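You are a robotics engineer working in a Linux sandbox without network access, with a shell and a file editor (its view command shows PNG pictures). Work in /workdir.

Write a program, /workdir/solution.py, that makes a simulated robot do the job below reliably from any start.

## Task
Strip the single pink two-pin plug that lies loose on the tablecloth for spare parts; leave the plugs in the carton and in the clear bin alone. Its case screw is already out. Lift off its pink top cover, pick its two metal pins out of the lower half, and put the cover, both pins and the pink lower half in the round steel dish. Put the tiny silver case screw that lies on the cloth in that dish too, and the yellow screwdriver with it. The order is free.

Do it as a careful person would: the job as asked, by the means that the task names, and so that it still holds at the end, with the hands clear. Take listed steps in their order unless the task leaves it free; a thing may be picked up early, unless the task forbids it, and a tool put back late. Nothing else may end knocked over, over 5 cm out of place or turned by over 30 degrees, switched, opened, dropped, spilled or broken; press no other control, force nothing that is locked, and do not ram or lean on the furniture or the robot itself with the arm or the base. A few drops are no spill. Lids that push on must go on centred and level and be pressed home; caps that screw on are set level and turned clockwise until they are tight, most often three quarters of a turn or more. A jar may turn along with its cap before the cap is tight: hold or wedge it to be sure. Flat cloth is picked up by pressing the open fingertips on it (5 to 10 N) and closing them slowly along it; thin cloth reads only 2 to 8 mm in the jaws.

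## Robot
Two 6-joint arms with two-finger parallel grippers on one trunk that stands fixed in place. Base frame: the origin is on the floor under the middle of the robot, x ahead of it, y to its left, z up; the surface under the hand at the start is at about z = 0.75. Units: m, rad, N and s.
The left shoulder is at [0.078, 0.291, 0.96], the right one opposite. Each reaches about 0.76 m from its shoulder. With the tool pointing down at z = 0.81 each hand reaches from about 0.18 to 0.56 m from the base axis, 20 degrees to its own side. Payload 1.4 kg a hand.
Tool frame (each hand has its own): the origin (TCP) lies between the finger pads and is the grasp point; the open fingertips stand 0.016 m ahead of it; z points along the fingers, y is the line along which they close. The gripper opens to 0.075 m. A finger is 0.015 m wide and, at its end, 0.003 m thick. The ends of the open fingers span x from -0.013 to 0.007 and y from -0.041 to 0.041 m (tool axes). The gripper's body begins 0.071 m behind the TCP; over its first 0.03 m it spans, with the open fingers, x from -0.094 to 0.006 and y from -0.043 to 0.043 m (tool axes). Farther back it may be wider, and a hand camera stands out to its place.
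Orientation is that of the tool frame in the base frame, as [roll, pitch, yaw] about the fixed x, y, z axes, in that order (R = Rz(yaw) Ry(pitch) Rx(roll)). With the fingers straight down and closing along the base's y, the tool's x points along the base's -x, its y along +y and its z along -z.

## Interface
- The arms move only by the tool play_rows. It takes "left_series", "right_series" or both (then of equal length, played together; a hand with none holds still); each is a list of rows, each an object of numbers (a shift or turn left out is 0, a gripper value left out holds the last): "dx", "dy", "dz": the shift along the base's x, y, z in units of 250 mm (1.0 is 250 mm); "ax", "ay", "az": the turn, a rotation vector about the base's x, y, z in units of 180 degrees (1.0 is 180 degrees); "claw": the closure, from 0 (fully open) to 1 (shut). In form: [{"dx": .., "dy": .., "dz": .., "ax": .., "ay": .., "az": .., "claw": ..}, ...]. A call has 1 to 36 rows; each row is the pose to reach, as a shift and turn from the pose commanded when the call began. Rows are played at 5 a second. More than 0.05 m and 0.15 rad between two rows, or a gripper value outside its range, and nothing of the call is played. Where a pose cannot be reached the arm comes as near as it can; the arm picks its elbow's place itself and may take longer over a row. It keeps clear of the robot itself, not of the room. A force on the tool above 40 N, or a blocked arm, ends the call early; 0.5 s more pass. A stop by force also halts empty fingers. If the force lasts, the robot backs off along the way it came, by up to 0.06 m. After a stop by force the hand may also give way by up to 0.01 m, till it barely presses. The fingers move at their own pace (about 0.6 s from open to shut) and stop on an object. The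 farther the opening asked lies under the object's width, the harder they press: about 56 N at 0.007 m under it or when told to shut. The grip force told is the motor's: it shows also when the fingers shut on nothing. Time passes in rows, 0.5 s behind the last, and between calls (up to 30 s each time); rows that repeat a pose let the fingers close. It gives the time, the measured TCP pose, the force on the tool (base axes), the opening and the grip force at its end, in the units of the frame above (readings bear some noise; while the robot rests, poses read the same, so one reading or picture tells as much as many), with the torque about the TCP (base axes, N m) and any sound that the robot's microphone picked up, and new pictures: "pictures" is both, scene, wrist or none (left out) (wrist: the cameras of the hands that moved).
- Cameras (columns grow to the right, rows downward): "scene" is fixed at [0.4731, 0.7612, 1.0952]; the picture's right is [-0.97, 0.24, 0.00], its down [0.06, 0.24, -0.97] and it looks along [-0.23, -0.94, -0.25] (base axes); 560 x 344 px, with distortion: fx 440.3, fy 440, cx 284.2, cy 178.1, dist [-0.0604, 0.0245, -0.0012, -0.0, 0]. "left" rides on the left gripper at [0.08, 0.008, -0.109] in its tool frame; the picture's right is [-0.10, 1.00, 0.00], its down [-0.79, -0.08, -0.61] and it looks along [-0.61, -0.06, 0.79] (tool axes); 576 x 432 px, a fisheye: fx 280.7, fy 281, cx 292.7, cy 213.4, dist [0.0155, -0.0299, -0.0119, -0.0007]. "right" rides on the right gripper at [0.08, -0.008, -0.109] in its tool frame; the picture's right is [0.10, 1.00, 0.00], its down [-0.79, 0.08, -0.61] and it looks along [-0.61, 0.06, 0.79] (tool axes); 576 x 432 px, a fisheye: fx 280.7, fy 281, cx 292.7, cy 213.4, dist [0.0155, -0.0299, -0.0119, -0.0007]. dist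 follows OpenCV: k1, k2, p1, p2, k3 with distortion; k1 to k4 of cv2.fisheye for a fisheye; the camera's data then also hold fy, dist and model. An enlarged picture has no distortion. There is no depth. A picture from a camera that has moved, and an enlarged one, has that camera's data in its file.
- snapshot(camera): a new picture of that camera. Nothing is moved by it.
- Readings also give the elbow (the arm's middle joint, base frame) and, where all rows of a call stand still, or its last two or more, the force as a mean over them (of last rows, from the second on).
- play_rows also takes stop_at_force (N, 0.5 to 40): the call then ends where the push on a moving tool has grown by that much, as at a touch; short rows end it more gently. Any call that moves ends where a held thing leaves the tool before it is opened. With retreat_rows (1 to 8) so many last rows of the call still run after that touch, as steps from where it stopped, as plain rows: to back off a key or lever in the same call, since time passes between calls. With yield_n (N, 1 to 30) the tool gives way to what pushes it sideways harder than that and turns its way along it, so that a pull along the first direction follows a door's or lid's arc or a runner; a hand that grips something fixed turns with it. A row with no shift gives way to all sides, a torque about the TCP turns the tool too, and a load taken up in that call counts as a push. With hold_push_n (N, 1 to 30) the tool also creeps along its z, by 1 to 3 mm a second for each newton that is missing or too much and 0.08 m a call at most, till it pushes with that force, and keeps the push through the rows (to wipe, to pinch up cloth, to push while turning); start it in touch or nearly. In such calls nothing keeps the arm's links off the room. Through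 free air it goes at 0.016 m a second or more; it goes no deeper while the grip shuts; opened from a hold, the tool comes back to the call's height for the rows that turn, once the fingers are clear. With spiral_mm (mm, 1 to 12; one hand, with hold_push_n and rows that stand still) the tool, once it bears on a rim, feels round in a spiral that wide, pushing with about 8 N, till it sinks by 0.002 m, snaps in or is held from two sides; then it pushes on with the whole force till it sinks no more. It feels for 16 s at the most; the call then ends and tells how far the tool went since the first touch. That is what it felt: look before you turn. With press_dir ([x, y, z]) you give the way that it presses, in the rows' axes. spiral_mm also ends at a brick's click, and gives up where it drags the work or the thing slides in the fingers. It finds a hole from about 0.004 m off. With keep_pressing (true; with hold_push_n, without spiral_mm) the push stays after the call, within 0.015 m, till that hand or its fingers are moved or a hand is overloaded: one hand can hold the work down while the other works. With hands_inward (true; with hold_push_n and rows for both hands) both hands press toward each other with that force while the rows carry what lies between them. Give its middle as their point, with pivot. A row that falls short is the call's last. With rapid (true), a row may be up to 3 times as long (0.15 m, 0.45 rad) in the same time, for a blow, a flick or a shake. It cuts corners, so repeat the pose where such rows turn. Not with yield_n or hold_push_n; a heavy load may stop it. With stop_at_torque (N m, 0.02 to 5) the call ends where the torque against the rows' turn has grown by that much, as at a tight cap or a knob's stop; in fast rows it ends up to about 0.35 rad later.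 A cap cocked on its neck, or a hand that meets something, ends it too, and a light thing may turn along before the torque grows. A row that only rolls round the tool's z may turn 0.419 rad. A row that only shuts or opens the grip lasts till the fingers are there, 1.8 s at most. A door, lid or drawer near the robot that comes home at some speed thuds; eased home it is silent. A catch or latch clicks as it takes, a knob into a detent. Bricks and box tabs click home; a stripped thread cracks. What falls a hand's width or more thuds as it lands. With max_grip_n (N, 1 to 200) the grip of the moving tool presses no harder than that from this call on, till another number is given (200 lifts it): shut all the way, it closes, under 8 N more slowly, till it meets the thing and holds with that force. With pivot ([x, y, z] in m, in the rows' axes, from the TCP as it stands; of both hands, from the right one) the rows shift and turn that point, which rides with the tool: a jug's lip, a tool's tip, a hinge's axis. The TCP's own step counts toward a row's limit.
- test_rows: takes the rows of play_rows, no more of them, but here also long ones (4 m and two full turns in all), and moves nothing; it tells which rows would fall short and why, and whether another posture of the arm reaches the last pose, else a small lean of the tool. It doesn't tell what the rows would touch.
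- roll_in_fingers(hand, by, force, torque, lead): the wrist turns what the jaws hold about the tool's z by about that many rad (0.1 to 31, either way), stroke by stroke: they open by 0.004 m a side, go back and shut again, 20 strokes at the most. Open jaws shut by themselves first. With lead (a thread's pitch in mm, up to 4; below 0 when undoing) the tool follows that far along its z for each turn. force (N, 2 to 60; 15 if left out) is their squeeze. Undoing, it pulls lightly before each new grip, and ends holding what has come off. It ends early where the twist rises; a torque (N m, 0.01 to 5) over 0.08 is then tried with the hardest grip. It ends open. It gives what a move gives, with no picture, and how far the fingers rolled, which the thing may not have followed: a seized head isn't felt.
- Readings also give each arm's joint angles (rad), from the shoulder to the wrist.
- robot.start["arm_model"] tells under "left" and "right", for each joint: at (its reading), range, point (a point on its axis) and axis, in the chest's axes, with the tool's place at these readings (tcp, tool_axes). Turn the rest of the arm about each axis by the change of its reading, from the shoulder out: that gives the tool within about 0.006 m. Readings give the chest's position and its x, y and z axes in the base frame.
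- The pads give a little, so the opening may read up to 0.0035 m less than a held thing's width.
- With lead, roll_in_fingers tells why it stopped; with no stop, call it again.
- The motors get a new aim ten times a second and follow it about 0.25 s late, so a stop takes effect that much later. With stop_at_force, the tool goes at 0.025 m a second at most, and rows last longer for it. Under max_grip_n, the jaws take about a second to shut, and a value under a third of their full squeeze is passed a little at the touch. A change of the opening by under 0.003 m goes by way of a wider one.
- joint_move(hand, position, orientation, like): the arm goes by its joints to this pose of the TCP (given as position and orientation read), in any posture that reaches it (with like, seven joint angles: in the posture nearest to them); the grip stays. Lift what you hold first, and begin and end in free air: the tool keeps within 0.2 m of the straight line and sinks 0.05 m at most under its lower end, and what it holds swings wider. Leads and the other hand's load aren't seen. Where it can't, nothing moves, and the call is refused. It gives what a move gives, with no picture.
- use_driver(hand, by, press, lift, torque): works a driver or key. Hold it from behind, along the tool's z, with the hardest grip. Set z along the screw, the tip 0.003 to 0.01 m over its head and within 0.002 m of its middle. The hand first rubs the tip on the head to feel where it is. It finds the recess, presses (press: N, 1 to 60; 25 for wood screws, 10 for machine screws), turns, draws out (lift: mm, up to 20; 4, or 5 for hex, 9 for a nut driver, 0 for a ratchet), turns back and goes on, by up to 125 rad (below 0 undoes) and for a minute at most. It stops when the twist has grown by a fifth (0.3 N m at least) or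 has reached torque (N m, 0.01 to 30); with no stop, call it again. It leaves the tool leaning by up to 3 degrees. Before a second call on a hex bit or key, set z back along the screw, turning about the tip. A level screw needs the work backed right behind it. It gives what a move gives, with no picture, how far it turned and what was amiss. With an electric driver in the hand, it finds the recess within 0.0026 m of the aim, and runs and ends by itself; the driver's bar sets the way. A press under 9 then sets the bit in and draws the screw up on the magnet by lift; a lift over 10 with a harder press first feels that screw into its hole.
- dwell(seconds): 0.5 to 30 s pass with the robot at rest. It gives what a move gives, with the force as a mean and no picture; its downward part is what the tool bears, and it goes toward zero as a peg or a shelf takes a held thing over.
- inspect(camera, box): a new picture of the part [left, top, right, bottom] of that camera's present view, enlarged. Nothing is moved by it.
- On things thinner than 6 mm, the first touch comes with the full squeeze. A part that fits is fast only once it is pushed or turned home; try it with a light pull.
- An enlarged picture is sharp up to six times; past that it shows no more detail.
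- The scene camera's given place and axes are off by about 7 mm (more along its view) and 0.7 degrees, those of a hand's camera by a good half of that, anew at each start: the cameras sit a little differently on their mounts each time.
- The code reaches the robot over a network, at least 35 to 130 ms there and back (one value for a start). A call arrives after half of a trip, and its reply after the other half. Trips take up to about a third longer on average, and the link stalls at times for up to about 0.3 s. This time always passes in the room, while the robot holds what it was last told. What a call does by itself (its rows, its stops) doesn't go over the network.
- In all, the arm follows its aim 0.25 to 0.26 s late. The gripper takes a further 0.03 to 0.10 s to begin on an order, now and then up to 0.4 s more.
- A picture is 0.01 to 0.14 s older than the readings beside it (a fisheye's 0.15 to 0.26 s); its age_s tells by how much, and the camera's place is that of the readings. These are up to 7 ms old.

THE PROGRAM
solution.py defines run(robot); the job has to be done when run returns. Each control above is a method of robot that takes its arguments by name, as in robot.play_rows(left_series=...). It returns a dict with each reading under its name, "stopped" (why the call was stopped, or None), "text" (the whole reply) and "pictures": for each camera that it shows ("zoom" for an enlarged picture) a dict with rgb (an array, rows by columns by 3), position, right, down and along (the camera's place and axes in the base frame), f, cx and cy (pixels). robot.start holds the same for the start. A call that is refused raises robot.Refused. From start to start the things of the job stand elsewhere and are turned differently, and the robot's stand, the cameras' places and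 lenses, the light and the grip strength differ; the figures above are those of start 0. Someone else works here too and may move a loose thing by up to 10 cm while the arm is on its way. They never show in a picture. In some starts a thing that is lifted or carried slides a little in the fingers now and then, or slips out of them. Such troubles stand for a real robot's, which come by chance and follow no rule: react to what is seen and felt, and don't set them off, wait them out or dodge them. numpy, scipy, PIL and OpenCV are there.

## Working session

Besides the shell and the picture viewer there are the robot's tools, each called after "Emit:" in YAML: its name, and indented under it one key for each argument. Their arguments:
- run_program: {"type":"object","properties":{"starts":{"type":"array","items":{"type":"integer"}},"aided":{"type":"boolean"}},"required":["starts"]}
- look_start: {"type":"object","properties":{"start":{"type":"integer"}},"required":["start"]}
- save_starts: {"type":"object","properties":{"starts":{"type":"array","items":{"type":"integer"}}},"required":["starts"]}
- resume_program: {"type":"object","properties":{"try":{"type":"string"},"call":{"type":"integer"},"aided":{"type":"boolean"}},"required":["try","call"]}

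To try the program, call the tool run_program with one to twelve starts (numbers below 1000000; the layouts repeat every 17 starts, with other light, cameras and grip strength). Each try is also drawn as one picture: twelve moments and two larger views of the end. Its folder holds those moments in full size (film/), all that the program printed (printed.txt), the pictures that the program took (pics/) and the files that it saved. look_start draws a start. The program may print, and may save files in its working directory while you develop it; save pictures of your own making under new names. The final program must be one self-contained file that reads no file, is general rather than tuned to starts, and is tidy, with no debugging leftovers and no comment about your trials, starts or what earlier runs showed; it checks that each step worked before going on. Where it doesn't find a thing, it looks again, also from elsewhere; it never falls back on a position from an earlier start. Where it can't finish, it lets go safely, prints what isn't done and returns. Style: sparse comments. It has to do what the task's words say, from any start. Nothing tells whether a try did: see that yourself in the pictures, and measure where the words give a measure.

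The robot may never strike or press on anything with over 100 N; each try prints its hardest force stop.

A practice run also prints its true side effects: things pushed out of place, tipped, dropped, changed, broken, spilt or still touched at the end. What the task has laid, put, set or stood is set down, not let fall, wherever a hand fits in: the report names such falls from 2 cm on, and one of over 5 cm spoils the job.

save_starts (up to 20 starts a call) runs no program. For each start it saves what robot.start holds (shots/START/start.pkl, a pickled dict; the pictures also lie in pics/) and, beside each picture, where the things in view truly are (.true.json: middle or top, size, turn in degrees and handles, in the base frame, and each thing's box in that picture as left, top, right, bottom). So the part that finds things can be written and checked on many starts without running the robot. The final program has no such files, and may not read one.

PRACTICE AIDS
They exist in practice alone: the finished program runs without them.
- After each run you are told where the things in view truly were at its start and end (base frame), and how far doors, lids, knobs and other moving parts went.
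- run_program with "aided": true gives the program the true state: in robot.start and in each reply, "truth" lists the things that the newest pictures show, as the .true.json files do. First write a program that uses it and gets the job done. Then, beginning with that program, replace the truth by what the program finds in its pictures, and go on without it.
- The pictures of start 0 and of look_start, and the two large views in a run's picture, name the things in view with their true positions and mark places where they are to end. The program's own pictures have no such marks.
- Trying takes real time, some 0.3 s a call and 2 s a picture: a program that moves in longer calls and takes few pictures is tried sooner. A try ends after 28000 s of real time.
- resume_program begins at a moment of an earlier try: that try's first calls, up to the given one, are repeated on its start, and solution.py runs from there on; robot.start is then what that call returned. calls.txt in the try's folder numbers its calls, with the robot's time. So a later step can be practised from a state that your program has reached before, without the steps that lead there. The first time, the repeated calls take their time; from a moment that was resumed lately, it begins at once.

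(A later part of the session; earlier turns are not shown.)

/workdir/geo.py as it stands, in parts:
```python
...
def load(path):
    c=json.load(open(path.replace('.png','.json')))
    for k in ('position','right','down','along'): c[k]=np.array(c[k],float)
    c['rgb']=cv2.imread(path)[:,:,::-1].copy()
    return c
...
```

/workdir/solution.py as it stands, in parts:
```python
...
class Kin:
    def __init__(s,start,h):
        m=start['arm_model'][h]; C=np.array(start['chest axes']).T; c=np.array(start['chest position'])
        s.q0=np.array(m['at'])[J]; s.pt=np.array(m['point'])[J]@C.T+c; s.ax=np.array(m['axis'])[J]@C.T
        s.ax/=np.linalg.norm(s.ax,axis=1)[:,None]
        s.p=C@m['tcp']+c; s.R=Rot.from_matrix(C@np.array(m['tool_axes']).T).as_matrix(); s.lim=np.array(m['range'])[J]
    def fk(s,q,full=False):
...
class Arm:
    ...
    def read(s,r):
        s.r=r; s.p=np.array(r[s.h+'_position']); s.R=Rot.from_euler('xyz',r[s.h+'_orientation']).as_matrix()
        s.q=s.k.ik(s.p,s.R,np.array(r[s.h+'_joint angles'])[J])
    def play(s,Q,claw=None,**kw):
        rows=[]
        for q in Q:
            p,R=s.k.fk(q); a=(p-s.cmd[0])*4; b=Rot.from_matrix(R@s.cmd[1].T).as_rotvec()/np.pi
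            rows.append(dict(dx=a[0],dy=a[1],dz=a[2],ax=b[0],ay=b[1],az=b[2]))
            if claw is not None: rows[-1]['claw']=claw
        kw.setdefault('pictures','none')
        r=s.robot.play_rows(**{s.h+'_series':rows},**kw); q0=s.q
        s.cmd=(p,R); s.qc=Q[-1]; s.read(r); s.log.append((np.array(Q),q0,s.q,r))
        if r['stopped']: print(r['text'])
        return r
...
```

```bash
cd /workdir; df -h . | tail -1
mkdir -p src; cat > src/a_geometry.py <<'EOF'
"""Strips the loose plug and puts its parts, its screw and the screwdriver in the steel dish.

The arms' readings are only roughly true, so every hand picture is located on a map of the
tablecloth's pattern. Things and fingertips are measured in that map's frame.
"""
import cv2
import numpy as np
from scipy.optimize import least_squares, minimize
from scipy.spatial.transform import Rotation

TABLE = 0.75
UP = np.array([0.0, 0.0, 1.0])
norm = np.linalg.norm


class Trouble(Exception):
    """A step did not work."""


def turn(vector):
    return Rotation.from_rotvec(vector).as_matrix()


def turn_between(a, b):
    """The rotation vector that takes the axes a to the axes b."""
    return Rotation.from_matrix(b @ np.swapaxes(a, -1, -2)).as_rotvec()


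def apply(R, v):
    return (R @ np.asarray(v)[..., None])[..., 0]


def wrap(angle):
    return (angle + np.pi) % (2 * np.pi) - np.pi


def heading(yaw):
    return np.stack([np.cos(yaw), np.sin(yaw), np.zeros_like(yaw)], -1)


def attitude(yaw, pitch=0.0, roll=0.0):
    """Tool axes with the fingers down; a positive pitch leans the fingertips out along the yaw."""
    angles = np.stack(np.broadcast_arrays(yaw, -np.asarray(pitch), roll), -1)
    return Rotation.from_euler('ZYX', angles).as_matrix() * [-1, 1, -1]


def angles_of(R):
    return Rotation.from_matrix(R * [-1, 1, -1]).as_euler('ZYX') * [1, -1, 1]


def blur(image, sigma):
    return cv2.GaussianBlur(image, (0, 0), sigma)


def disc(radius):
    size = 2 * int(round(radius)) + 1
    return cv2.getStructuringElement(cv2.MORPH_ELLIPSE, (size, size))


def sample(image, u, mode=cv2.INTER_LINEAR):
    u = np.asarray(u, np.float32)
    return cv2.remap(image, u[..., 0], u[..., 1], mode)


class View:
    """A picture with its camera's place t and axes R."""

    def __init__(self, picture):
        self.rgb = np.asarray(picture['rgb'])
        self.focal = np.array([picture['f'], picture.get('fy', picture['f'])])
        self.centre = np.array([picture['cx'], picture['cy']])
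        self.size = np.array(self.rgb.shape[1::-1])
        self.dist = np.array(picture['dist']) if picture.get('model') == 'fisheye' else None
        axes = np.stack([picture['right'], picture['down'], picture['along']], 1)
        self.R = Rotation.from_matrix(axes).as_matrix()
        self.t = np.array(picture['position'], float)
        self.clear = np.ones(self.rgb.shape[:2], np.uint8)

    def bent(self, angle):
        a2, k = angle * angle, self.dist
        return angle * (1 + a2 * (k[0] + a2 * (k[1] + a2 * (k[2] + a2 * k[3]))))

    def pixels(self, d):
        """Pixels of points given in the camera's axes."""
        if self.dist is None:
            return self.centre + self.focal * d[..., :2] / np.maximum(d[..., 2:], 1e-3)
        r = np.hypot(d[..., 0], d[..., 1]) + 1e-12
        angle = np.arctan2(r, d[..., 2])
        scale = np.where(angle < 1.3, self.bent(angle), 3.0) / r
        return self.centre + self.focal * d[..., :2] * scale[..., None]

    def rays(self, u):
        a = (np.asarray(u, float) - self.centre) / self.focal
        r = norm(a, axis=-1, keepdims=True) + 1e-12
        angle = np.arctan(r) if self.dist is None else r
        for _ in range(0 if self.dist is None else 10):
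            angle = np.minimum(angle + r - self.bent(angle), 1.35)
        return np.concatenate([a / r * np.sin(angle), np.cos(angle)], -1)

    def project(self, points):
        return self.pixels((np.asarray(points) - self.t) @ self.R)

    def ground(self, u, z=TABLE):
        d = self.rays(u) @ self.R.T
        return self.t + d * (z - self.t[2]) / np.minimum(d[..., 2:], -1e-3)

    def sees(self, points, margin=0):
        u = self.project(np.reshape(points, (-1, 3)))
        inside = ((u >= margin) & (u < self.size - 1 - margin)).all(1)
        return inside & (sample(self.clear, np.clip(u, -1, 1e4)[None], cv2.INTER_NEAREST)[0] > 0)

    def per_metre(self, point):
        return self.focal[0] / norm(np.asarray(point) - self.t)


EOF
cat > src/b_arm.py <<'EOF'
JOINTS = [0, 1, 3, 4, 5, 6]
FRICTION = np.array([4, 13, 7, 6, 5, 4]) * 1e-3
FULL_OPEN = 0.075
TIP = np.array([-0.004, 0.0, 0.016])
# Error model: joint offsets, sag per N m, turn and shift of the shoulder and of the camera's mount.
ERROR_MEAN = np.r_[0, 0.012, 0, 0, 0, 0, 0, 0.0005, 0.0005, 0.008, 0.04, 0,
                   0, -0.018, 0, 0, 0, 0, np.zeros(6)]
ERROR_SPREAD = np.r_[0.02, 0.01, 0.01, 0.05, 0.02, 0.05, 1e-6, 0.001, 0.001, 0.01, 0.015, 1e-6,
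                     0.01, 0.01, 0.01, 0.002, 0.002, 0.003, [0.008] * 3, [0.005] * 3]
LINK_MASS = np.array([0, 1.3, 1.0, 0.45, 0.4, 0.6])


class Arm:
    """One arm's kinematics. Its poses are those of the point midway between the fingertips' ends."""

    def __init__(self, start, name):
        self.name, self.side = name, 1 if name == 'left' else -1
        model, chest = start['arm_model'][name], np.array(start['chest axes']).T
        self.zero = np.array(model['at'])[JOINTS]
        self.limits = np.array(model['range'])[JOINTS].T
        self.points = np.array(model['point'])[JOINTS] @ chest.T + start['chest position']
        self.axes = np.array(model['axis'])[JOINTS] @ chest.T
        self.axes /= norm(self.axes, axis=1, keepdims=True)
        self.tcp = chest @ model['tcp'] + start['chest position']
        self.tool = Rotation.from_matrix(chest @ np.array(model['tool_axes']).T).as_matrix()
        self.shoulder = self.points[0]
        self.errors = ERROR_MEAN.copy()
        self.drift = np.eye(3), np.zeros(3)
        self.sightings = []
        self.read(start)
        self.aim = self.q.copy()
        self.opening = FULL_OPEN
        p, R = self.chain(self.q)[:2]
        view = View(start['pictures'][name])
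        self.mount = R.T @ view.R, R.T @ (view.t - p)
        self.tip_in_camera = self.mount[0].T @ (TIP - self.mount[1])

    def read(self, reply):
        p = np.array(reply[self.name + '_position'])
        R = Rotation.from_euler('xyz', reply[self.name + '_orientation']).as_matrix()
        seed = np.array(reply[self.name + '_joint angles'])[JOINTS]
        self.q = self.solve(p, R, seed, self.chain, margin=-0.05)[0]
        self.width = reply[self.name + '_gripper_width']
        self.force = np.array(reply.get(self.name + '_mean force', reply[self.name + '_force']))

    def chain(self, q):
        """The tool's pose as the motors reckon it, and the joints' points and axes."""
        R, t = np.broadcast_to(np.eye(3), q.shape[:-1] + (3, 3)), 0.0
        points, axes = [], []
        for i, (point, axis) in enumerate(zip(self.points, self.axes)):
            points.append(R @ point + t)
            axes.append(R @ axis)
            R = R @ turn((q[..., i, None] - self.zero[i]) * axis)
            t = points[-1] - R @ point
        return R @ self.tcp + t, R @ self.tool, np.stack(points, -2), np.stack(axes, -2)

    def gravity(self, q):
        _, R, points, axes = self.chain(q)
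        ends = np.concatenate([points[..., 1:, :], points[..., 5:, :] + 0.08 * R[..., None, :, 2]], -2)
        lever = (points + ends)[..., None, :, :] / 2 - points[..., :, None, :]
        moment = (np.triu(np.ones((6, 6)))[..., None] * LINK_MASS[:, None] * lever).sum(-2)
        return (np.cross(moment, -9.81 * UP) * axes).sum(-1)

    def modelled_camera(self, q, e):
        p, R, points, axes = self.chain(q + e[:6] + e[6:12] * self.gravity(q))
        lean = turn(e[12:15])
        p, R = self.shoulder + e[15:18] + (p - self.shoulder) @ lean.T, lean @ R
        return p + R @ (self.mount[1] + e[21:24]), R @ self.mount[0] @ turn(e[18:21]), points, axes

    def camera(self, q):
        t, R, points, axes = self.modelled_camera(q, self.errors)
        return t + self.drift[1], self.drift[0] @ R, points, axes

    def tip(self, q):
        t, R, points, axes = self.camera(q)
        return t + R @ self.tip_in_camera, R @ self.mount[0].T, points, axes

    @property
    def pose(self):
        return self.tip(self.q)[:2]

    @staticmethod
    def jacobian(p, points, axes):
        return np.swapaxes(np.concatenate([np.cross(axes, p[..., None, :] - points), axes], -1), -1, -2)

    def solve(self, p, R, q, forward, margin):
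        for _ in range(30):
            at, axes_at, points, axes = forward(q)
            error = np.concatenate([p - at, 0.3 * turn_between(axes_at, R)], -1)
            if np.abs(error).max() < 1e-5:
                break
            J = self.jacobian(at, points, axes) * np.r_[1, 1, 1, 0.3, 0.3, 0.3][:, None]
            Jt = np.swapaxes(J, -1, -2)
            step = np.linalg.solve(Jt @ J + 1e-5 * np.eye(6), Jt @ error[..., None])[..., 0]
            step /= np.maximum(1, np.abs(step).max(-1, keepdims=True) / 0.4)
            q = np.clip(q + step, self.limits[0] + margin, self.limits[1] - margin)
        return q, np.abs(error).max(-1) < 3e-4

    def bearing(self, p):
        return np.arctan2(p[..., 1] - self.shoulder[1], p[..., 0] - self.shoulder[0])

    def radius(self, p):
        return norm(np.asarray(p)[..., :2] - self.shoulder[:2], axis=-1)

    def reach(self, p, R, margin=0.04):
        """Joint angles for these fingertip poses, and which of them can be reached."""
        bearing = self.bearing(p)
        twist = wrap(angles_of(R)[..., 0] - bearing)
        seed = np.stack(np.broadcast_arrays(bearing * self.axes[0, 2], 0.8, 1.3, 1.0, 1.57,
                                            twist * self.axes[5, 2] / abs(self.axes[5, 2])), -1)
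        q, ok = self.solve(p, R, seed, self.tip, margin)
        return q, ok & (q[..., 2] > 0.25)

    def misfit(self, e, gauge=lambda t, R: (t, R)):
        """How far the error model e is from where the camera was seen to be, and from the usual."""
        q, t, R = (np.array(x) for x in zip(*self.sightings))
        t, R = gauge(t, R)
        t0, R0 = self.modelled_camera(q, e)[:2]
        return np.r_[(t - t0).ravel() / 0.0005, turn_between(R0, R).ravel() / 0.002,
                     (e - ERROR_MEAN) / ERROR_SPREAD]

    def learn(self, view):
        self.sightings = self.sightings[:8] + self.sightings[8:][-25:] + [(self.q, view.t, view.R)]
        self.errors = least_squares(self.misfit, self.errors, x_scale=ERROR_SPREAD, loss='soft_l1',
                                    f_scale=2, max_nfev=5).x
        t, R = self.modelled_camera(self.q, self.errors)[:2]
        self.drift = view.R @ R.T, view.t - t

    def path(self, poses, speed):
        """Joint aims, one a row, that lead through the poses in arcs about the shoulder."""
        def polar(p, R):
            yaw, pitch, roll = angles_of(R)
            return np.r_[self.radius(p), self.bearing(p), p[2], wrap(yaw - self.bearing(p)), pitch, roll]

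        at, stations = polar(*self.pose), []
        for pose in poses:
            to = polar(*pose)
            d = to - at
            n = int(max(norm(d[:3] * [1, max(at[0], to[0]), 1]) / speed,
                        norm([d[1] + d[3], d[4], d[5]]) / min(0.11, 5 * speed))) + 1
            stations.extend(at + d * np.arange(1, n + 1)[:, None] / n)
            at = to
        r, bearing, z, twist, pitch, roll = np.transpose(stations)
        p = self.shoulder * [1, 1, 0] + r[:, None] * heading(bearing) + z[:, None] * UP
        R = attitude(twist + bearing, pitch, roll)
        q = self.reach(p, R, margin=0.025)[0]
        if norm(self.tip(q)[0] - p, axis=1).max() > 0.006:
            raise Trouble(f'the {self.name} arm cannot go there')
        aims, lead = [], self.aim - self.q
        for a, b in zip([self.q, *q], q):
            lead = np.clip(lead + 6 * (b - a), -FRICTION, FRICTION)
            aims.append(b + lead)
        return aims

    def nudge(self, p, R):
        """A joint aim that takes out a small error, mostly without the sticky shoulder joint."""
        at, axes_at, points, axes = self.tip(self.q)
        weight = np.r_[1, 1, 1, 0.02, 0.02, 0.02][:, None]
        J = self.jacobian(at, points, axes) * weight
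        error = np.r_[p - at, turn_between(axes_at, R)] * weight[:, 0]
        cost = np.diag(np.square([0.05, 0.25, 0.03, 0.03, 0.03, 0.01]))
        step = np.linalg.solve(J.T @ J + cost, J.T @ error)
        slack = np.maximum(0.8 * FRICTION - np.sign(step) * (self.aim - self.q), 0)
        return self.aim + 0.8 * step + np.sign(step) * slack * np.clip(np.abs(step) / 0.004, 0, 0.7)

    def rows(self, aims, opening):
        p0, R0 = self.chain(self.aim)[:2]
        p, R = self.chain(np.array(aims))[:2]
        values = np.c_[(p - p0) / 0.25, turn_between(R0, R) / np.pi]
        rows = [dict(zip(('dx', 'dy', 'dz', 'ax', 'ay', 'az'), map(float, v))) for v in values]
        return [dict(row, claw=float(1 - opening / FULL_OPEN)) for row in rows]

    def outline(self, opening):
        """Corners of the hand's convex pieces, in the fingertip frame."""
        pieces = []
        for s in (-1, 1):
            for piece in FINGER:
                pieces.append(piece * [1, s, 1] + [0, s * opening / 2, 0])
        return pieces + [BODY]


# A finger as (x, thickness, z) corners, and the gripper's body.
FINGER = [np.array([(x, y, z) for xs, t, z in levels for x in xs for y in (0, t)]) for levels in (
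    [((0.005, -0.005), 0.003, 0.0), ((0.009, -0.024), 0.008, -0.025)],
    [((0.009, -0.024), 0.008, -0.025), ((0.010, -0.045), 0.018, -0.048)],
    [((0.010, -0.045), 0.018, -0.048), ((0.010, -0.090), 0.026, -0.064), ((0.010, -0.090), 0.026, -0.085)])]
BODY = np.array([(x, y, z) for x in (0.008, -0.09) for y in (-0.05, 0.05) for z in (-0.075, -0.12)])


EOF
cat > src/c_cloth.py <<'EOF'
CELL = 0.0015
ORIGIN = np.array([0.0, -0.72, TABLE])
MAP_SHAPE = (570, 1000)


def cell_points(ij, z=TABLE):
    ij = np.asarray(ij, float)
    return np.concatenate([ORIGIN[:2] + ij * CELL, np.full(ij.shape[:-1] + (1,), z)], -1)


def cells_of(points):
    return (np.asarray(points)[..., :2] - ORIGIN[:2]) / CELL


def from_above(view, z=TABLE):
    """The picture laid on the plane at height z: its colours, and a weight that is 0 where it is unseen."""
    coarse = np.stack(np.meshgrid(*(np.arange(0, n, 5) + 2 for n in MAP_SHAPE), indexing='ij'), -1)
    d = (cell_points(coarse, z) - view.t) @ view.R
    range2 = (d * d).sum(-1)
    footprint = range2 / (view.t[2] - z) / view.focal[0]
    weight = np.where((footprint < 0.004) & (d[..., 2] > 0.45 * np.sqrt(range2)),
                      np.maximum(footprint / 0.001, 0.8) ** -2, 0)
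    u = cv2.resize(view.pixels(d).astype(np.float32), MAP_SHAPE[::-1], interpolation=cv2.INTER_CUBIC)
    weight = cv2.resize(weight.astype(np.float32), MAP_SHAPE[::-1], interpolation=cv2.INTER_NEAREST)
    seen = cv2.erode(sample(view.clear, u, cv2.INTER_NEAREST), disc(1))
    return sample(view.rgb, u).astype(np.float32), weight * seen


def balanced(rgb, seen):
    """The colours with the cloth made grey."""
    return rgb / np.maximum(np.median(rgb[seen], 0), 1)


def pattern_of(view):
    """The cloth's pattern at even contrast, and its weight."""
    rgb, weight = from_above(view)
    colour = blur(rgb, 1.5) + 15
    weight = weight * (colour.min(2) > 0.6 * colour.max(2))
    seen = (weight > 0).astype(np.float32)

    def smooth(a, sigma):
        return blur(a * seen, sigma) / (blur(seen, sigma) + 1e-3)

    grey = np.sqrt(rgb.mean(2) + 4)
    pattern = smooth(grey, 1) - smooth(grey, 6)
    pattern /= np.sqrt(smooth(pattern * pattern, 12) + 0.03)
    return np.clip(pattern, -2.5, 2.5) * seen, weight


def match_patches(a, b, half, search, step, least):
    """Pairs of table points at which the patterns a and b look alike."""
    size = (2 * half + 1,) * 2
    whole = cv2.blur((a[1] > 0).astype(np.float32), size) > 0.97
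    whole &= cv2.blur((b[1] > 0).astype(np.float32), size) > (0.97 if search < 10 else 0.6)
    edge, found = half + search, []
    for i, j in np.argwhere(whole[edge:-edge:step, edge:-edge:step]) * step + edge:
        score = cv2.matchTemplate(b[0][i - edge:i + edge + 1, j - edge:j + edge + 1],
                                  a[0][i - half:i + half + 1, j - half:j + half + 1], cv2.TM_CCOEFF_NORMED)
        _, best, _, (x, y) = cv2.minMaxLoc(score)
        if best > least and 0 < min(x, y) and max(x, y) < 2 * search:
            fine = [0.5 * (s[0] - s[2]) / (s[0] - 2 * s[1] + s[2] - 1e-9)
                    for s in (score[y - 1:y + 2, x], score[y, x - 1:x + 2])]
            found.append([(i, j), (i + y - search + fine[0], j + x - search + fine[1])])
    found = cell_points(np.reshape(found, (-1, 2, 2)))
    return found[:, 0], found[:, 1]


def landing(t, R, rays):
    """Where rays meet the table, and how that moves with a turn and a shift of the camera."""
    d = apply(R, rays)
    arm = d * (TABLE - t[..., 2:]) / d[:, 2:]
    flat = np.concatenate([np.broadcast_to(np.eye(2), (len(d), 2, 2)), -d[:, :2, None] / d[:, 2:, None]], 2)
    spin = np.stack([np.cross(axis, arm) for axis in np.eye(3)], -1)
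    return (t + arm)[:, :2], np.concatenate([flat @ spin, flat], 2)


class ClothMap:
    def __init__(self):
        self.total = np.zeros(MAP_SHAPE, np.float32)
        self.weight = np.zeros(MAP_SHAPE, np.float32)

    def add(self, view):
        pattern, weight = pattern_of(view)
        self.total += pattern * weight
        self.weight += weight

    def locate(self, view, rough=False):
        """Corrects the view's pose so that it fits the map; False if it does not."""
        known = self.total / (self.weight + 1e-9), self.weight
        t0, R0 = view.t, view.R
        prior = np.r_[[0.04 if rough else 0.01] * 3, [0.015 if rough else 0.003] * 3] ** -2.0
        stages = [(22, 36, 12, 0.5, 0.004)] * rough + [(16, 7, 12, 0.6, 0.001), (13, 3, 9, 0.7, 0.0003)]
        miss = np.zeros(0)
        for *search, noise in stages:
            a, b = match_patches(pattern_of(view), known, *search)
            if len(a) >= 8 and search[1] > 10:
                agree = cv2.estimateAffine2D(a[:, :2] * 1e3, b[:, :2] * 1e3, ransacReprojThreshold=5)[1].ravel() > 0
                a, b = a[agree], b[agree]
            if len(a) < 8:
                miss = np.zeros(0)
                break
            rays = view.rays(view.project(a))
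            for widen in (8, 4, 2, 1, 1, 1):
                at, J = landing(view.t, view.R, rays)
                error = at - b[:, :2]
                miss = norm(error, axis=1)
                w = 0.25 / ((widen * noise) ** 2 + miss ** 2)
                moved = np.r_[turn_between(R0, view.R), view.t - t0]
                step = -np.linalg.solve(np.einsum('n,nij,nik->jk', w, J, J) + np.diag(prior),
                                        np.einsum('n,nij,ni->j', w, J, error) + prior * moved)
                view.R, view.t = turn(step[:3]) @ view.R, view.t + step[3:]
        good = (miss < (0.0015 if rough else 0.0007)).sum()
        if good < max(15, 0.5 * len(miss)):
            view.t, view.R = t0, R0
            return False
        return True


def adjust_bundle(views, spreads):
    """Moves the views, each near where it is, till they agree with each other on the cloth."""
    patterns, pairs = [pattern_of(v) for v in views], []
    for i, first in enumerate(views):
        for j, second in enumerate(views[:i]):
            a, b = match_patches(patterns[i], patterns[j], 13, 4, 20, 0.8)
            if len(a) > 3:
                pairs.append((i, j, first.rays(first.project(a)), second.rays(second.project(b))))
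    before = [(v.t, v.R) for v in views]
    n, prior = len(views), np.repeat(spreads, 3) ** -2.0
    for widen in (4, 2, 1, 1, 1, 1, 1, 1):
        H, g, shrink = np.kron(np.eye(n), np.diag(prior)), np.zeros((n, 6)), 0.0
        for i, j, rays_i, rays_j in pairs:
            a, Ja = landing(views[i].t, views[i].R, rays_i)
            b, Jb = landing(views[j].t, views[j].R, rays_j)
            miss2 = ((a - b) ** 2).sum(1)
            w = 0.25 / ((widen * 0.0003) ** 2 + miss2)
            J, index = np.concatenate([Ja, -Jb], 2), np.r_[6 * i:6 * i + 6, 6 * j:6 * j + 6]
            H[np.ix_(index, index)] += np.einsum('n,nij,nik->jk', w, J, J)
            g.ravel()[index] += np.einsum('n,nij,ni->j', w, J, a - b)
            shrink += w @ miss2
        # A smaller map has smaller misses; that must not count as a better fit.
        g[:, 5] -= shrink / sum(v.t[2] - TABLE for v in views)
        g += prior * [np.r_[turn_between(R, v.R), v.t - t] for v, (t, R) in zip(views, before)]
        for v, step in zip(views, -np.linalg.solve(H, g.ravel()).reshape(n, 6)):
            v.R, v.t = turn(step[:3]) @ v.R, v.t + step[3:]


def regauge(g, t, R):
    """Shifts, turns and scales camera poses about the table's plane."""
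    middle, spin = np.array([0.4, 0, TABLE]), turn(g[2] * UP)
    return middle + [g[0], g[1], 0] + (1 + g[3]) * (t - middle) @ spin.T, spin @ R


def fit_arms(arms):
    """Finds the arms' errors together with the map's true place and scale, which it returns."""
    def misfit(x):
        return np.concatenate([arm.misfit(e, lambda t, R: regauge(x[:4], t, R))
                               for arm, e in zip(arms, x[4:].reshape(len(arms), -1))])

    x = least_squares(misfit, np.r_[np.zeros(4), np.tile(ERROR_MEAN, len(arms))], loss='soft_l1', f_scale=2,
                      x_scale=np.r_[[0.01] * 4, np.tile(ERROR_SPREAD, len(arms))], max_nfev=25).x
    for arm, e in zip(arms, x[4:].reshape(len(arms), -1)):
        arm.errors, arm.drift = e, (np.eye(3), np.zeros(3))
        arm.sightings = [(q, *regauge(x[:4], t, R)) for q, t, R in arm.sightings]
    return x[:4]


EOF
cat > src/e_rig.py <<'EOF'
# Survey poses of the left hand (x, y, z, yaw, pitch); the right hand's are mirrored.
SURVEY = [(0.40, 0.16, 0.93, -0.3, 0.0), (0.38, 0.13, 0.86, 0.7, 0.0), (0.53, 0.14, 0.88, -0.2, 0.45),
          (0.48, 0.34, 0.92, 0.5, 0.15), (0.33, 0.33, 0.85, -1.2, -0.1), (0.29, 0.17, 0.90, -0.5, -0.25)]
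PARK = (0.27, 0.33, 0.95, 0.0, 0.0)


def hand_pose(arm, x, y, z, yaw, pitch):
    return np.array([x, arm.side * y, z]), attitude(arm.side * yaw, pitch)


class Rig:
    """The robot, moving and seeing in the frame of the cloth map."""

    def __init__(self, robot):
        self.robot = robot
        self.arms = [Arm(robot.start, name) for name in ('left', 'right')]
        self.cloth = ClothMap()
        self.stopped = None

    def play(self, aims, **options):
        """Plays joint aims {arm: rows}; False if the robot ended the call early."""
        count = max(map(len, aims.values()))
        aims = {arm: list(q) + [q[-1]] * (count - len(q)) for arm, q in aims.items()}
        for first in range(0, count, 36):
            series = {arm.name + '_series': arm.rows(q[first:first + 36], arm.opening) for arm, q in aims.items()}
            reply = self.robot.play_rows(**series, pictures='none', **options)
            self.stopped = reply['stopped']
            for arm in self.arms:
                arm.read(reply)
            for arm, q in aims.items():
                arm.aim = q[first:first + 36][-1]
                if self.stopped or np.abs(arm.aim - arm.q).max() > 0.12:
                    arm.aim, self.stopped = arm.q.copy(), self.stopped or 'fell short'
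            if self.stopped:
                return False
        return True

    def move(self, arm, *poses, speed=0.03):
        aims = arm.path(poses, speed)
        return self.play({arm: aims + aims[-1:]})

    def settle(self, arm, p, R, within=0.001, tries=6):
        """Nudges the fingertips to the pose; an error across the pads counts less."""
        for _ in range(tries):
            if norm((p - arm.pose[0]) @ R * [0.5, 1, 1]) < within:
                return True
            if not self.play({arm: [arm.nudge(p, R)]}):
                return False
        return norm((p - arm.pose[0]) @ R * [0.5, 1, 1]) < within

    def place_view(self, arm, picture):
        view = View(picture)
        view.t, view.R = arm.camera(arm.q)[:2]
        for piece in arm.outline(max(arm.width, 0)):
            edges = piece[:, None] + np.linspace(0, 1, 4)[:, None, None, None] * (piece[None] - piece[:, None])
            d = edges.reshape(-1, 3) @ arm.mount[0] + arm.tip_in_camera
            u = view.pixels(d[d[:, 2] > 0.3 * norm(d, axis=1)])
            cv2.fillConvexPoly(view.clear, cv2.convexHull(np.round(u).astype(np.int32)), 0)
        slack = 0.001 if arm.measured else 0.01
        view.clear = cv2.erode(view.clear, disc(1 + slack * view.focal[0] / 0.15))
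        return view

    def look(self, arm):
        """A hand picture, located on the cloth; the arm learns its true place from it."""
        view = self.place_view(arm, self.robot.snapshot(camera=arm.name)['pictures'][arm.name])
        view.located = self.cloth.locate(view) or (self.cloth.locate(view, rough=True) and self.cloth.locate(view))
        if view.located:
            arm.learn(view)
        arm.wide = view
        return view

    def zoom(self, arm, point, half):
        """An enlarged picture that reaches about half metres to each side of the point."""
        wide = arm.wide
        wide.t, wide.R = arm.camera(arm.q)[:2]
        size = np.clip(half * wide.per_metre(point), 48, 140)
        u = np.clip(wide.project(point), size, wide.size - size)
        box = [int(x) for x in np.r_[u - size, u + size]]
        return self.place_view(arm, self.robot.inspect(camera=arm.name, box=box)['pictures']['zoom'])

    def survey(self):
        """Maps the cloth with both hands and finds the arms' errors."""
        shots = [(arm, arm.q, self.place_view(arm, self.robot.start['pictures'][arm.name])) for arm in self.arms]
        for k in range(len(SURVEY)):
            aims = {arm: arm.path([hand_pose(arm, *SURVEY[k if arm.side > 0 else -1 - k])], 0.035)
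                    for arm in self.arms}
            self.play({arm: q + q[-1:] * 2 for arm, q in aims.items()})
            for arm in self.arms:
                picture = self.robot.snapshot(camera=arm.name)['pictures'][arm.name]
                shots.append((arm, arm.q, self.place_view(arm, picture)))
                arm.wide = shots[-1][2]
        return shots
EOF
sed -i 's/        self.opening = FULL_OPEN/        self.opening = FULL_OPEN\n        self.measured = False\n        self.wide = None/' src/b_arm.py
cat > src/dev_rec.py <<'EOF'


import pickle as _pickle, time as _time
np.set_printoptions(precision=4, suppress=True, linewidth=200)


class Recorder:
    def __init__(self, robot):
        self._robot, self._log, self._pic = robot, [], 0
        self.Refused = robot.Refused
        self.start = robot.start
        self._keep('start', {}, robot.start)

    def _keep(self, name, args, r):
        light = {k: v for k, v in r.items() if k != 'pictures'}
        light['pictures'] = {c: dict({k: v for k, v in p.items() if k != 'rgb'}, file=f'{self._pic:03d}_{c}.png')
                             for c, p in (r.get('pictures') or {}).items()}
        self._pic += bool(r.get('pictures'))
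        self._log.append((name, args, light))
        if r.get('stopped'):
            print('   [stopped]', len(self._log) - 1, r['stopped'])

    def __getattr__(self, name):
        def call(**args):
            r = getattr(self._robot, name)(**args)
            self._keep(name, args, r)
            return r
        return call

    def save(self):
        _pickle.dump(self._log, open('log.pkl', 'wb'))


EOF
cat > exp.py <<'EOF'
def run(robot):
    robot = Recorder(robot)
    try: collect(robot)
    finally: robot.save()

def collect(robot):
    rig = Rig(robot)
    rig.survey()
    def truth():
        T = {}
        for _, _, r in robot._log:
            for t in r.get('truth') or []:
                if 'centre' in t: T[t['name'], tuple(np.round(t['centre'], 2))] = np.array(t['centre'])
        return T
    def goto(arm, p, yaw, pitch):
        for pt in np.arange(pitch, 0.8, 0.05):
            if arm.reach(p, attitude(yaw, pt), 0.08)[1]: break
        other = rig.arms[arm.side > 0]
        rig.move(other, hand_pose(other, *PARK)) if norm(other.pose[0] - hand_pose(other, *PARK)[0]) > 0.03 else 0
        rig.move(arm, (p, attitude(yaw, pt)))
        E = [(arm.pose[0] - p) * 1000]
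        for _ in range(3):
            rig.play({arm: [arm.nudge(p, attitude(yaw, pt))]}); E.append((arm.pose[0] - p) * 1000)
        print(np.round(E, 1).tolist())
        arm.wide = rig.place_view(arm, robot.snapshot(camera=arm.name)['pictures'][arm.name])
    for arm in rig.arms:
        t = arm.pose[0]
        rig.zoom(arm, t, 0.052)
    plug = [v for k, v in truth().items() if k[0] == 'plug cover'][0]
    arm = min(rig.arms, key=lambda a: a.radius(plug))
    b = arm.bearing(plug)
    goto(arm, plug * [1, 1, 0] - 0.09 * heading(b) + 0.89 * UP, b, -0.1)
    for off in (-0.14, 0, 0.14):
        rig.zoom(arm, plug - 0.11 * heading(b) + off * heading(b + np.pi / 2), 0.085)
    rig.zoom(arm, plug, 0.085)
    for k, p in sorted(truth().items()):
        if k[0] in ('plug cover', 'plug pin', 'case screw'):
            arm = min(rig.arms, key=lambda a: a.radius(p))
            b = arm.bearing(p)
            goto(arm, p * [1, 1, 0] - 0.01 * heading(b) + 0.815 * UP, b, 0.0)
            rig.zoom(arm, p, 0.04)
EOF
cat src/a_*.py src/b_*.py src/c_*.py src/e_*.py src/dev_rec.py exp.py > solution.py
cat > t1.py <<'EOF'
exec(open('solution.py').read())
import pickle, time
for s in (0,7,15):
    S=pickle.load(open(f'shots/{s}/start.pkl','rb'))
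    for n in ('left','right'):
        a=Arm(S,n); print(a.pose[0],a.axes[0],a.axes[5],a.tip_in_camera)
        t=time.time()
        for k in SURVEY+[PARK]:
            q,ok=a.reach(*hand_pose(a,*k),0.08); 
            if not ok: print('bad',k,q)
            aims=a.path([hand_pose(a,*k)],0.035); a.rows(aims,0.075); a.q=q; a.aim=aims[-1]
        print(time.time()-t)
EOF
python3 t1.py
```

```text
/dev/vda        252G  1.6G   80G   2% /
[0.2974 0.1562 0.968 ] [ 0.  0. -1.] [-0.0008  0.0091  1.    ] [ 0.0001 -0.0117  0.1505]
0.1665184497833252
[ 0.3126 -0.119   0.9669] [0. 0. 1.] [-0.0045  0.0047 -1.    ] [ 0.0009 -0.0096  0.1504]
0.1304337978363037
[0.2895 0.4345 0.9678] [ 0.  0. -1.] [0.0119 0.0004 0.9999] [-0.0001 -0.0115  0.1508]
0.14588260650634766
[0.2764 0.0131 0.9649] [0. 0. 1.] [ 0.0085  0.0014 -1.    ] [ 0.0004 -0.0093  0.1503]
0.17471694946289062
[0.2703 0.0597 0.9667] [ 0.  0. -1.] [-0.0088  0.001   1.    ] [ 0.0004 -0.0093  0.1521]
0.11933279037475586
[ 0.312  -0.2439  1.0086] [0. 0. 1.] [ 0.0002  0.0057 -1.    ] [-0.0013 -0.0101  0.1503]
0.14185500144958496
```

Emit:
run_program:
  starts: [0,3,7,10]
  aided: true

```text
start 0: the program ran to its end; ended at 54 s after 55 calls; force stops 0; side effects: none; picture: runs/006_start0/film.png
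truly, at the start (base frame, m): plug cover middle [0.449, 0.014, 0.762], turned -90.0 degrees; parts dish top [0.418, -0.151, 0.764], turned -167.0 degrees; plug pin middle [0.564, -0.075, 0.754], turned 134.0 degrees; plug pin middle [0.52, 0.038, 0.754], turned -160.0 degrees; upper-row plug middle [0.449, 0.014, 0.754], turned -90.0 degrees; yellow screwdriver middle [0.398, 0.188, 0.759], turned -155.0 degrees; steel parts dish middle [0.418, -0.151, 0.771], turned -167.0 degrees; remote control middle [0.579, 0.42, 0.761], turned -92.0 degrees
truly, at the end (base frame, m): plug cover middle [0.449, 0.014, 0.762], turned -90.0 degrees; parts dish top [0.418, -0.151, 0.764], turned -167.0 degrees; plug pin middle [0.564, -0.075, 0.754], turned 134.0 degrees; plug pin middle [0.52, 0.038, 0.754], turned -160.0 degrees; upper-row plug middle [0.449, 0.014, 0.754], turned -90.0 degrees; yellow screwdriver middle [0.398, 0.188, 0.759], turned -155.0 degrees; terminal screw middle [0.571, -0.068, 0.758], turned to 0.0 degrees (shut 720.0, open 0.0); stripped lead end middle [0.657, -0.054, 0.753], turned -75.0 degrees; steel parts dish middle [0.418, -0.151, 0.771], turned -167.0 degrees; socket box middle [0.7, -0.242, 0.769], turned -62.0 degrees; carton lock tab middle [0.823, 0.12, 0.803], turned to 165.0 degrees (shut 0.0, open 120.0); handled pink plug middle [0.885, -0.207, 0.762], turned -97.0 degrees; narrow carton flap middle [0.89, 0.059, 0.865], turned to 103.0 degrees (shut 0.0, open 120.0); handled pink plug middle [0.884, -0.239, 0.762], turned -95.0 degrees; handled pink plug middle [0.902, -0.213, 0.783], turned 173.0 degrees; remote control middle [0.579, 0.42, 0.761], turned -92.0 degrees
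truly, parts that move: wide carton flap turns from 0 (shut) to 120 (open) degrees: 214 at the start, 214 to 214 on the way, 214 at the end; previous channel key slides from 0 (shut) to 1 (open) mm: -0 at the start, -0 to -0 on the way, -0 at the end; volume down key slides from 0 (shut) to 1 (open) mm: -0 at the start, -0 to -0 on the way, -0 at the end; volume up key slides from 0 (shut) to 1 (open) mm: -0 at the start, -0 to -0 on the way, -0 at the end; carton lock tab turns from 0 (shut) to 120 (open) degrees: 165 at the start, 165 to 165 on the way, 165 at the end; next channel key slides from 0 (shut) to 1 (open) mm: -0 at the start, -0 to -0 on the way, -0 at the end; terminal screw turns from 720 (shut) to 0 (open) degrees: 0 at the start, 0 to 0 on the way, 0 at the end; remote power key slides from 0 (shut) to 1 (open) mm: -0 at the start, -0 to -0 on the way, -0 at the end
[[-1.1, -0.9, 1.8], [-0.6, -0.5, 0.2], [-0.5, 0.2, -0.1], [-0.3, 1.0, -2.1]]
[[1.2, -2.6, -1.3], [0.5, -0.8, 0.1], [-0.7, 0.3, 0.8], [0.9, -1.5, 0.5]]
[[-0.8, 2.7, -2.2], [0.0, -0.0, -0.4], [1.6, -0.6, 2.9], [-1.6, -0.1, -3.9]]
[[-2.1, 4.8, -2.3], [11.2, -6.1, 1.7], [-7.4, 3.6, -12.5], [-0.4, 0.2, -0.1]]
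[[-0.9, 1.4, 2.7], [-3.9, -2.3, -9.3], [-1.2, -0.5, -4.3], [0.7, 0.5, 0.5]]

start 3: the program ran to its end; ended at 52 s after 55 calls; force stops 0; side effects: none; picture: runs/006_start3/film.png
truly, at the start (base frame, m): plug cover middle [0.429, 0.0, 0.762], turned -90.0 degrees; parts dish top [0.381, -0.166, 0.764], turned -165.0 degrees; plug pin middle [0.501, -0.044, 0.754], turned -148.0 degrees; plug pin middle [0.473, 0.115, 0.754], turned 21.0 degrees; upper-row plug middle [0.429, 0.0, 0.754], turned -90.0 degrees; yellow screwdriver middle [0.366, 0.145, 0.759], turned 120.0 degrees; steel parts dish middle [0.381, -0.166, 0.771], turned -165.0 degrees
truly, at the end (base frame, m): plug cover middle [0.429, 0.0, 0.762], turned -90.0 degrees; parts dish top [0.381, -0.166, 0.764], turned -165.0 degrees; plug pin middle [0.501, -0.044, 0.754], turned -148.0 degrees; plug pin middle [0.473, 0.115, 0.754], turned 21.0 degrees; upper-row plug middle [0.429, 0.0, 0.754], turned -90.0 degrees; case screw middle [0.363, 0.036, 0.757], turned 113.0 degrees; yellow screwdriver middle [0.366, 0.145, 0.759], turned 120.0 degrees; terminal screw middle [0.496, -0.036, 0.758], turned to 0.0 degrees (shut 720.0, open 0.0); steel parts dish middle [0.381, -0.166, 0.771], turned -165.0 degrees; socket box middle [0.75, -0.192, 0.769], turned -62.0 degrees; remote control middle [0.629, 0.47, 0.761], turned -92.0 degrees; carton lock tab middle [0.873, 0.17, 0.803], turned to 165.0 degrees (shut 0.0, open 120.0); handled pink plug middle [0.931, -0.065, 0.762], turned -34.0 degrees
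truly, parts that move: volume down key slides from 0 (shut) to 1 (open) mm: -0 at the start, -0 to -0 on the way, -0 at the end; carton lock tab turns from 0 (shut) to 120 (open) degrees: 165 at the start, 165 to 165 on the way, 165 at the end; wide carton flap turns from 0 (shut) to 120 (open) degrees: 214 at the start, 214 to 214 on the way, 214 at the end; terminal screw turns from 720 (shut) to 0 (open) degrees: 0 at the start, 0 to 0 on the way, 0 at the end; previous channel key slides from 0 (shut) to 1 (open) mm: -0 at the start, -0 to -0 on the way, -0 at the end; next channel key slides from 0 (shut) to 1 (open) mm: -0 at the start, -0 to -0 on the way, -0 at the end; volume up key slides from 0 (shut) to 1 (open) mm: -0 at the start, -0 to -0 on the way, -0 at the end; terminal screw turns from 720 (shut) to 0 (open) degrees: 0 at the start, 0 to 0 on the way, 0 at the end
[[-0.7, -1.3, -0.2], [-0.2, -0.4, -0.0], [-0.2, 1.7, -1.0], [-0.6, 0.4, -0.2]]
[[0.8, -0.5, -1.5], [-0.7, 0.6, -1.2], [-0.0, 0.1, -0.0], [1.4, -0.7, 1.2]]
[[1.0, 0.8, -0.8], [1.1, 0.6, -0.3], [0.9, -0.1, 0.6], [-1.6, 0.8, -2.7]]
[[-0.9, 3.3, -0.2], [0.6, 0.5, -1.0], [0.8, 0.4, -0.8], [-0.5, 1.2, -0.2]]
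[[-2.7, 4.5, -0.4], [-2.8, 1.4, -1.7], [-0.5, 0.6, 0.9], [-0.7, 0.5, -0.2]]

start 7: the program ran to its end; ended at 48 s after 54 calls; force stops 0; side effects: none; picture: runs/006_start7/film.png
truly, at the start (base frame, m): plug cover middle [0.38, 0.254, 0.762], turned -45.0 degrees; parts dish top [0.452, 0.014, 0.764], turned -27.0 degrees; plug pin middle [0.463, 0.389, 0.754], turned 66.0 degrees; plug pin middle [0.379, 0.341, 0.754], turned -174.0 degrees; upper-row plug middle [0.38, 0.254, 0.754], turned -45.0 degrees; case screw middle [0.232, 0.102, 0.757], turned -3.0 degrees; yellow screwdriver middle [0.282, 0.442, 0.759], turned -100.0 degrees; steel parts dish middle [0.452, 0.014, 0.771], turned -27.0 degrees; wide carton flap middle [0.388, 0.744, 0.841], turned to 214.0 degrees (shut 0.0, open 120.0); carton lock tab middle [0.496, 0.667, 0.803], turned to 165.0 degrees (shut 0.0, open 120.0); previous channel key middle [0.124, 0.701, 0.772], slid to -0.0 (shut 0.0, open 0.001); next channel key middle [0.133, 0.709, 0.772], slid to -0.0 (shut 0.0, open 0.001); new pink plug middle [0.431, 0.744, 0.803], turned -13.0 degrees; remote control middle [0.111, 0.706, 0.761], turned -46.0 degrees; new pink plug middle [0.46, 0.738, 0.803], turned -13.0 degrees; volume down key middle [0.106, 0.719, 0.772], slid to -0.0 (shut 0.0, open 0.001)
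truly, at the end (base frame, m): plug cover middle [0.38, 0.254, 0.762], turned -45.0 degrees; parts dish top [0.452, 0.014, 0.764], turned -27.0 degrees; plug pin middle [0.463, 0.389, 0.754], turned 66.0 degrees; plug pin middle [0.379, 0.341, 0.754], turned -174.0 degrees; upper-row plug middle [0.38, 0.254, 0.754], turned -45.0 degrees; case screw middle [0.232, 0.102, 0.757], turned -3.0 degrees; yellow screwdriver middle [0.282, 0.442, 0.759], turned -100.0 degrees; terminal screw middle [0.472, 0.385, 0.758], turned to 0.0 degrees (shut 720.0, open 0.0); stripped lead end middle [0.502, 0.426, 0.753], turned -30.0 degrees; red wire root middle [0.513, 0.421, 0.753], turned to -0.0 degrees (shut -90.0, open 90.0); white wire root middle [0.514, 0.426, 0.753], turned to 0.0 degrees (shut -90.0, open 90.0); terminal screw middle [0.378, 0.351, 0.758], turned to 0.0 degrees (shut 720.0, open 0.0); red wire middle [0.525, 0.422, 0.753], turned to -0.0 degrees (shut -90.0, open 90.0); white wire middle [0.525, 0.432, 0.753], turned to -0.0 degrees (shut -90.0, open 90.0); socket box middle [0.666, 0.325, 0.769], turned -16.0 degrees; carton lock tab middle [0.496, 0.667, 0.803], turned to 165.0 degrees (shut 0.0, open 120.0)
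truly, parts that move: wide carton flap turns from 0 (shut) to 120 (open) degrees: 214 at the start, 214 to 214 on the way, 214 at the end; carton lock tab turns from 0 (shut) to 120 (open) degrees: 165 at the start, 165 to 165 on the way, 165 at the end; previous channel key slides from 0 (shut) to 1 (open) mm: -0 at the start, -0 to -0 on the way, -0 at the end; next channel key slides from 0 (shut) to 1 (open) mm: -0 at the start, -0 to -0 on the way, -0 at the end; volume down key slides from 0 (shut) to 1 (open) mm: -0 at the start, -0 to -0 on the way, -0 at the end; terminal screw turns from 720 (shut) to 0 (open) degrees: 0 at the start, 0 to 0 on the way, 0 at the end; narrow carton flap turns from 0 (shut) to 120 (open) degrees: 103 at the start, 103 to 103 on the way, 103 at the end; red wire turns from -90 (shut) to 90 (open) degrees: -0 at the start, -0 to -0 on the way, -0 at the end
[[1.0, 3.4, -0.9], [0.7, 1.9, -0.2], [-0.6, 0.8, 0.1], [0.7, -0.3, 1.1]]
[[-2.9, 1.2, -1.9], [-1.4, 1.4, -1.0], [0.4, -0.7, 0.5], [0.6, -0.7, 0.3]]
[[-3.1, 2.8, -2.2], [-0.1, 0.6, -0.4], [0.9, 0.2, 0.7], [0.9, -0.4, 0.5]]
[[-1.8, 1.2, -1.4], [-0.4, -0.1, 0.2], [-0.4, -0.0, 0.2], [1.0, -0.2, -0.1]]
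[[-3.5, 1.0, -0.3], [0.0, -0.1, -0.2], [0.0, -0.1, -0.3], [0.0, -0.3, -0.2]]

start 10: the program ran to its end; ended at 54 s after 56 calls; force stops 0; side effects: none; picture: runs/006_start10/film.png
truly, at the start (base frame, m): plug cover middle [0.488, -0.05, 0.762], turned -90.0 degrees; parts dish top [0.388, -0.222, 0.764], turned -56.0 degrees; plug pin middle [0.439, -0.045, 0.754], turned -160.0 degrees; plug pin middle [0.376, -0.062, 0.754], turned -129.0 degrees; upper-row plug middle [0.488, -0.05, 0.754], turned -90.0 degrees; yellow screwdriver middle [0.583, 0.181, 0.759], turned -4.0 degrees; steel parts dish middle [0.388, -0.222, 0.771], turned -56.0 degrees; socket box middle [0.7, -0.242, 0.769], turned -62.0 degrees
truly, at the end (base frame, m): plug cover middle [0.488, -0.05, 0.762], turned -90.0 degrees; parts dish top [0.388, -0.222, 0.764], turned -56.0 degrees; plug pin middle [0.439, -0.045, 0.754], turned -160.0 degrees; plug pin middle [0.376, -0.062, 0.754], turned -129.0 degrees; upper-row plug middle [0.488, -0.05, 0.754], turned -90.0 degrees; case screw middle [0.392, 0.089, 0.757], turned 63.0 degrees; yellow screwdriver middle [0.583, 0.181, 0.759], turned -4.0 degrees; terminal screw middle [0.435, -0.036, 0.758], turned to 0.0 degrees (shut 720.0, open 0.0); terminal screw middle [0.368, -0.056, 0.758], turned to 0.0 degrees (shut 720.0, open 0.0); steel parts dish middle [0.388, -0.222, 0.771], turned -56.0 degrees; socket box middle [0.7, -0.242, 0.769], turned -62.0 degrees; previous channel key middle [0.583, 0.407, 0.772], slid to -0.0 (shut 0.0, open 0.001); remote control middle [0.578, 0.42, 0.761], turned -92.0 degrees; next channel key middle [0.596, 0.407, 0.772], slid to -0.0 (shut 0.0, open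 0.001); carton lock tab middle [0.823, 0.12, 0.803], turned to 165.0 degrees (shut 0.0, open 120.0); remote power key middle [0.66, 0.427, 0.772], slid to -0.0 (shut 0.0, open 0.001)
truly, parts that move: wide carton flap turns from 0 (shut) to 120 (open) degrees: 214 at the start, 214 to 214 on the way, 214 at the end; carton lock tab turns from 0 (shut) to 120 (open) degrees: 165 at the start, 165 to 165 on the way, 165 at the end; terminal screw turns from 720 (shut) to 0 (open) degrees: 0 at the start, 0 to 0 on the way, 0 at the end; terminal screw turns from 720 (shut) to 0 (open) degrees: 0 at the start, 0 to 0 on the way, 0 at the end; terminal screw turns from 720 (shut) to 0 (open) degrees: 0 at the start, 0 to 0 on the way, 0 at the end; previous channel key slides from 0 (shut) to 1 (open) mm: -0 at the start, -0 to -0 on the way, -0 at the end; next channel key slides from 0 (shut) to 1 (open) mm: -0 at the start, -0 to -0 on the way, -0 at the end; volume down key slides from 0 (shut) to 1 (open) mm: -0 at the start, -0 to -0 on the way, -0 at the end
[[0.3, 1.5, 0.8], [0.5, 0.5, 0.1], [-0.9, 0.1, -0.1], [-0.4, -1.3, 0.2]]
[[0.1, -1.8, -2.0], [1.3, -1.2, 0.1], [-0.3, 0.2, 0.4], [0.5, 0.2, 0.4]]
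[[-1.2, 1.1, 0.5], [-0.1, 0.4, -0.5], [-0.1, 0.1, -0.3], [-0.3, -0.7, 0.4]]
[[0.9, -0.1, -0.2], [-2.3, -1.7, -0.2], [0.1, -0.0, 0.5], [0.2, 0.5, 0.6]]
[[-2.8, -0.7, -0.1], [2.1, 0.8, -1.0], [1.0, -0.0, -0.4], [0.9, 0.5, -0.2]]
```

```bash
cd /workdir; ls -d runs/*; ls -la --time-style=full-iso runs/006*/film.png; cat runs/006*/printed.txt
```

```text
runs/002_start0
runs/003_start0
runs/003_start3
runs/004_start12
runs/005_start12
runs/006_start0
runs/006_start10
runs/006_start3
runs/006_start7
-rw-r--r-- 1 agent agent 1523623 1970-01-01 00:00:00.000000000 +0000 runs/006_start0/film.png
-rw-r--r-- 1 agent agent 1645646 1970-01-01 00:00:00.000000000 +0000 runs/006_start10/film.png
-rw-r--r-- 1 agent agent 1575976 1970-01-01 00:00:00.000000000 +0000 runs/006_start3/film.png
-rw-r--r-- 1 agent agent 1469609 1970-01-01 00:00:00.000000000 +0000 runs/006_start7/film.png
[[-1.1, -0.9, 1.8], [-0.6, -0.5, 0.2], [-0.5, 0.2, -0.1], [-0.3, 1.0, -2.1]]
[[1.2, -2.6, -1.3], [0.5, -0.8, 0.1], [-0.7, 0.3, 0.8], [0.9, -1.5, 0.5]]
[[-0.8, 2.7, -2.2], [0.0, -0.0, -0.4], [1.6, -0.6, 2.9], [-1.6, -0.1, -3.9]]
[[-2.1, 4.8, -2.3], [11.2, -6.1, 1.7], [-7.4, 3.6, -12.5], [-0.4, 0.2, -0.1]]
[[-0.9, 1.4, 2.7], [-3.9, -2.3, -9.3], [-1.2, -0.5, -4.3], [0.7, 0.5, 0.5]]
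[[0.3, 1.5, 0.8], [0.5, 0.5, 0.1], [-0.9, 0.1, -0.1], [-0.4, -1.3, 0.2]]
[[0.1, -1.8, -2.0], [1.3, -1.2, 0.1], [-0.3, 0.2, 0.4], [0.5, 0.2, 0.4]]
[[-1.2, 1.1, 0.5], [-0.1, 0.4, -0.5], [-0.1, 0.1, -0.3], [-0.3, -0.7, 0.4]]
[[0.9, -0.1, -0.2], [-2.3, -1.7, -0.2], [0.1, -0.0, 0.5], [0.2, 0.5, 0.6]]
[[-2.8, -0.7, -0.1], [2.1, 0.8, -1.0], [1.0, -0.0, -0.4], [0.9, 0.5, -0.2]]
[[-0.7, -1.3, -0.2], [-0.2, -0.4, -0.0], [-0.2, 1.7, -1.0], [-0.6, 0.4, -0.2]]
[[0.8, -0.5, -1.5], [-0.7, 0.6, -1.2], [-0.0, 0.1, -0.0], [1.4, -0.7, 1.2]]
[[1.0, 0.8, -0.8], [1.1, 0.6, -0.3], [0.9, -0.1, 0.6], [-1.6, 0.8, -2.7]]
[[-0.9, 3.3, -0.2], [0.6, 0.5, -1.0], [0.8, 0.4, -0.8], [-0.5, 1.2, -0.2]]
[[-2.7, 4.5, -0.4], [-2.8, 1.4, -1.7], [-0.5, 0.6, 0.9], [-0.7, 0.5, -0.2]]
[[1.0, 3.4, -0.9], [0.7, 1.9, -0.2], [-0.6, 0.8, 0.1], [0.7, -0.3, 1.1]]
[[-2.9, 1.2, -1.9], [-1.4, 1.4, -1.0], [0.4, -0.7, 0.5], [0.6, -0.7, 0.3]]
[[-3.1, 2.8, -2.2], [-0.1, 0.6, -0.4], [0.9, 0.2, 0.7], [0.9, -0.4, 0.5]]
[[-1.8, 1.2, -1.4], [-0.4, -0.1, 0.2], [-0.4, -0.0, 0.2], [1.0, -0.2, -0.1]]
[[-3.5, 1.0, -0.3], [0.0, -0.1, -0.2], [0.0, -0.1, -0.3], [0.0, -0.3, -0.2]]
```

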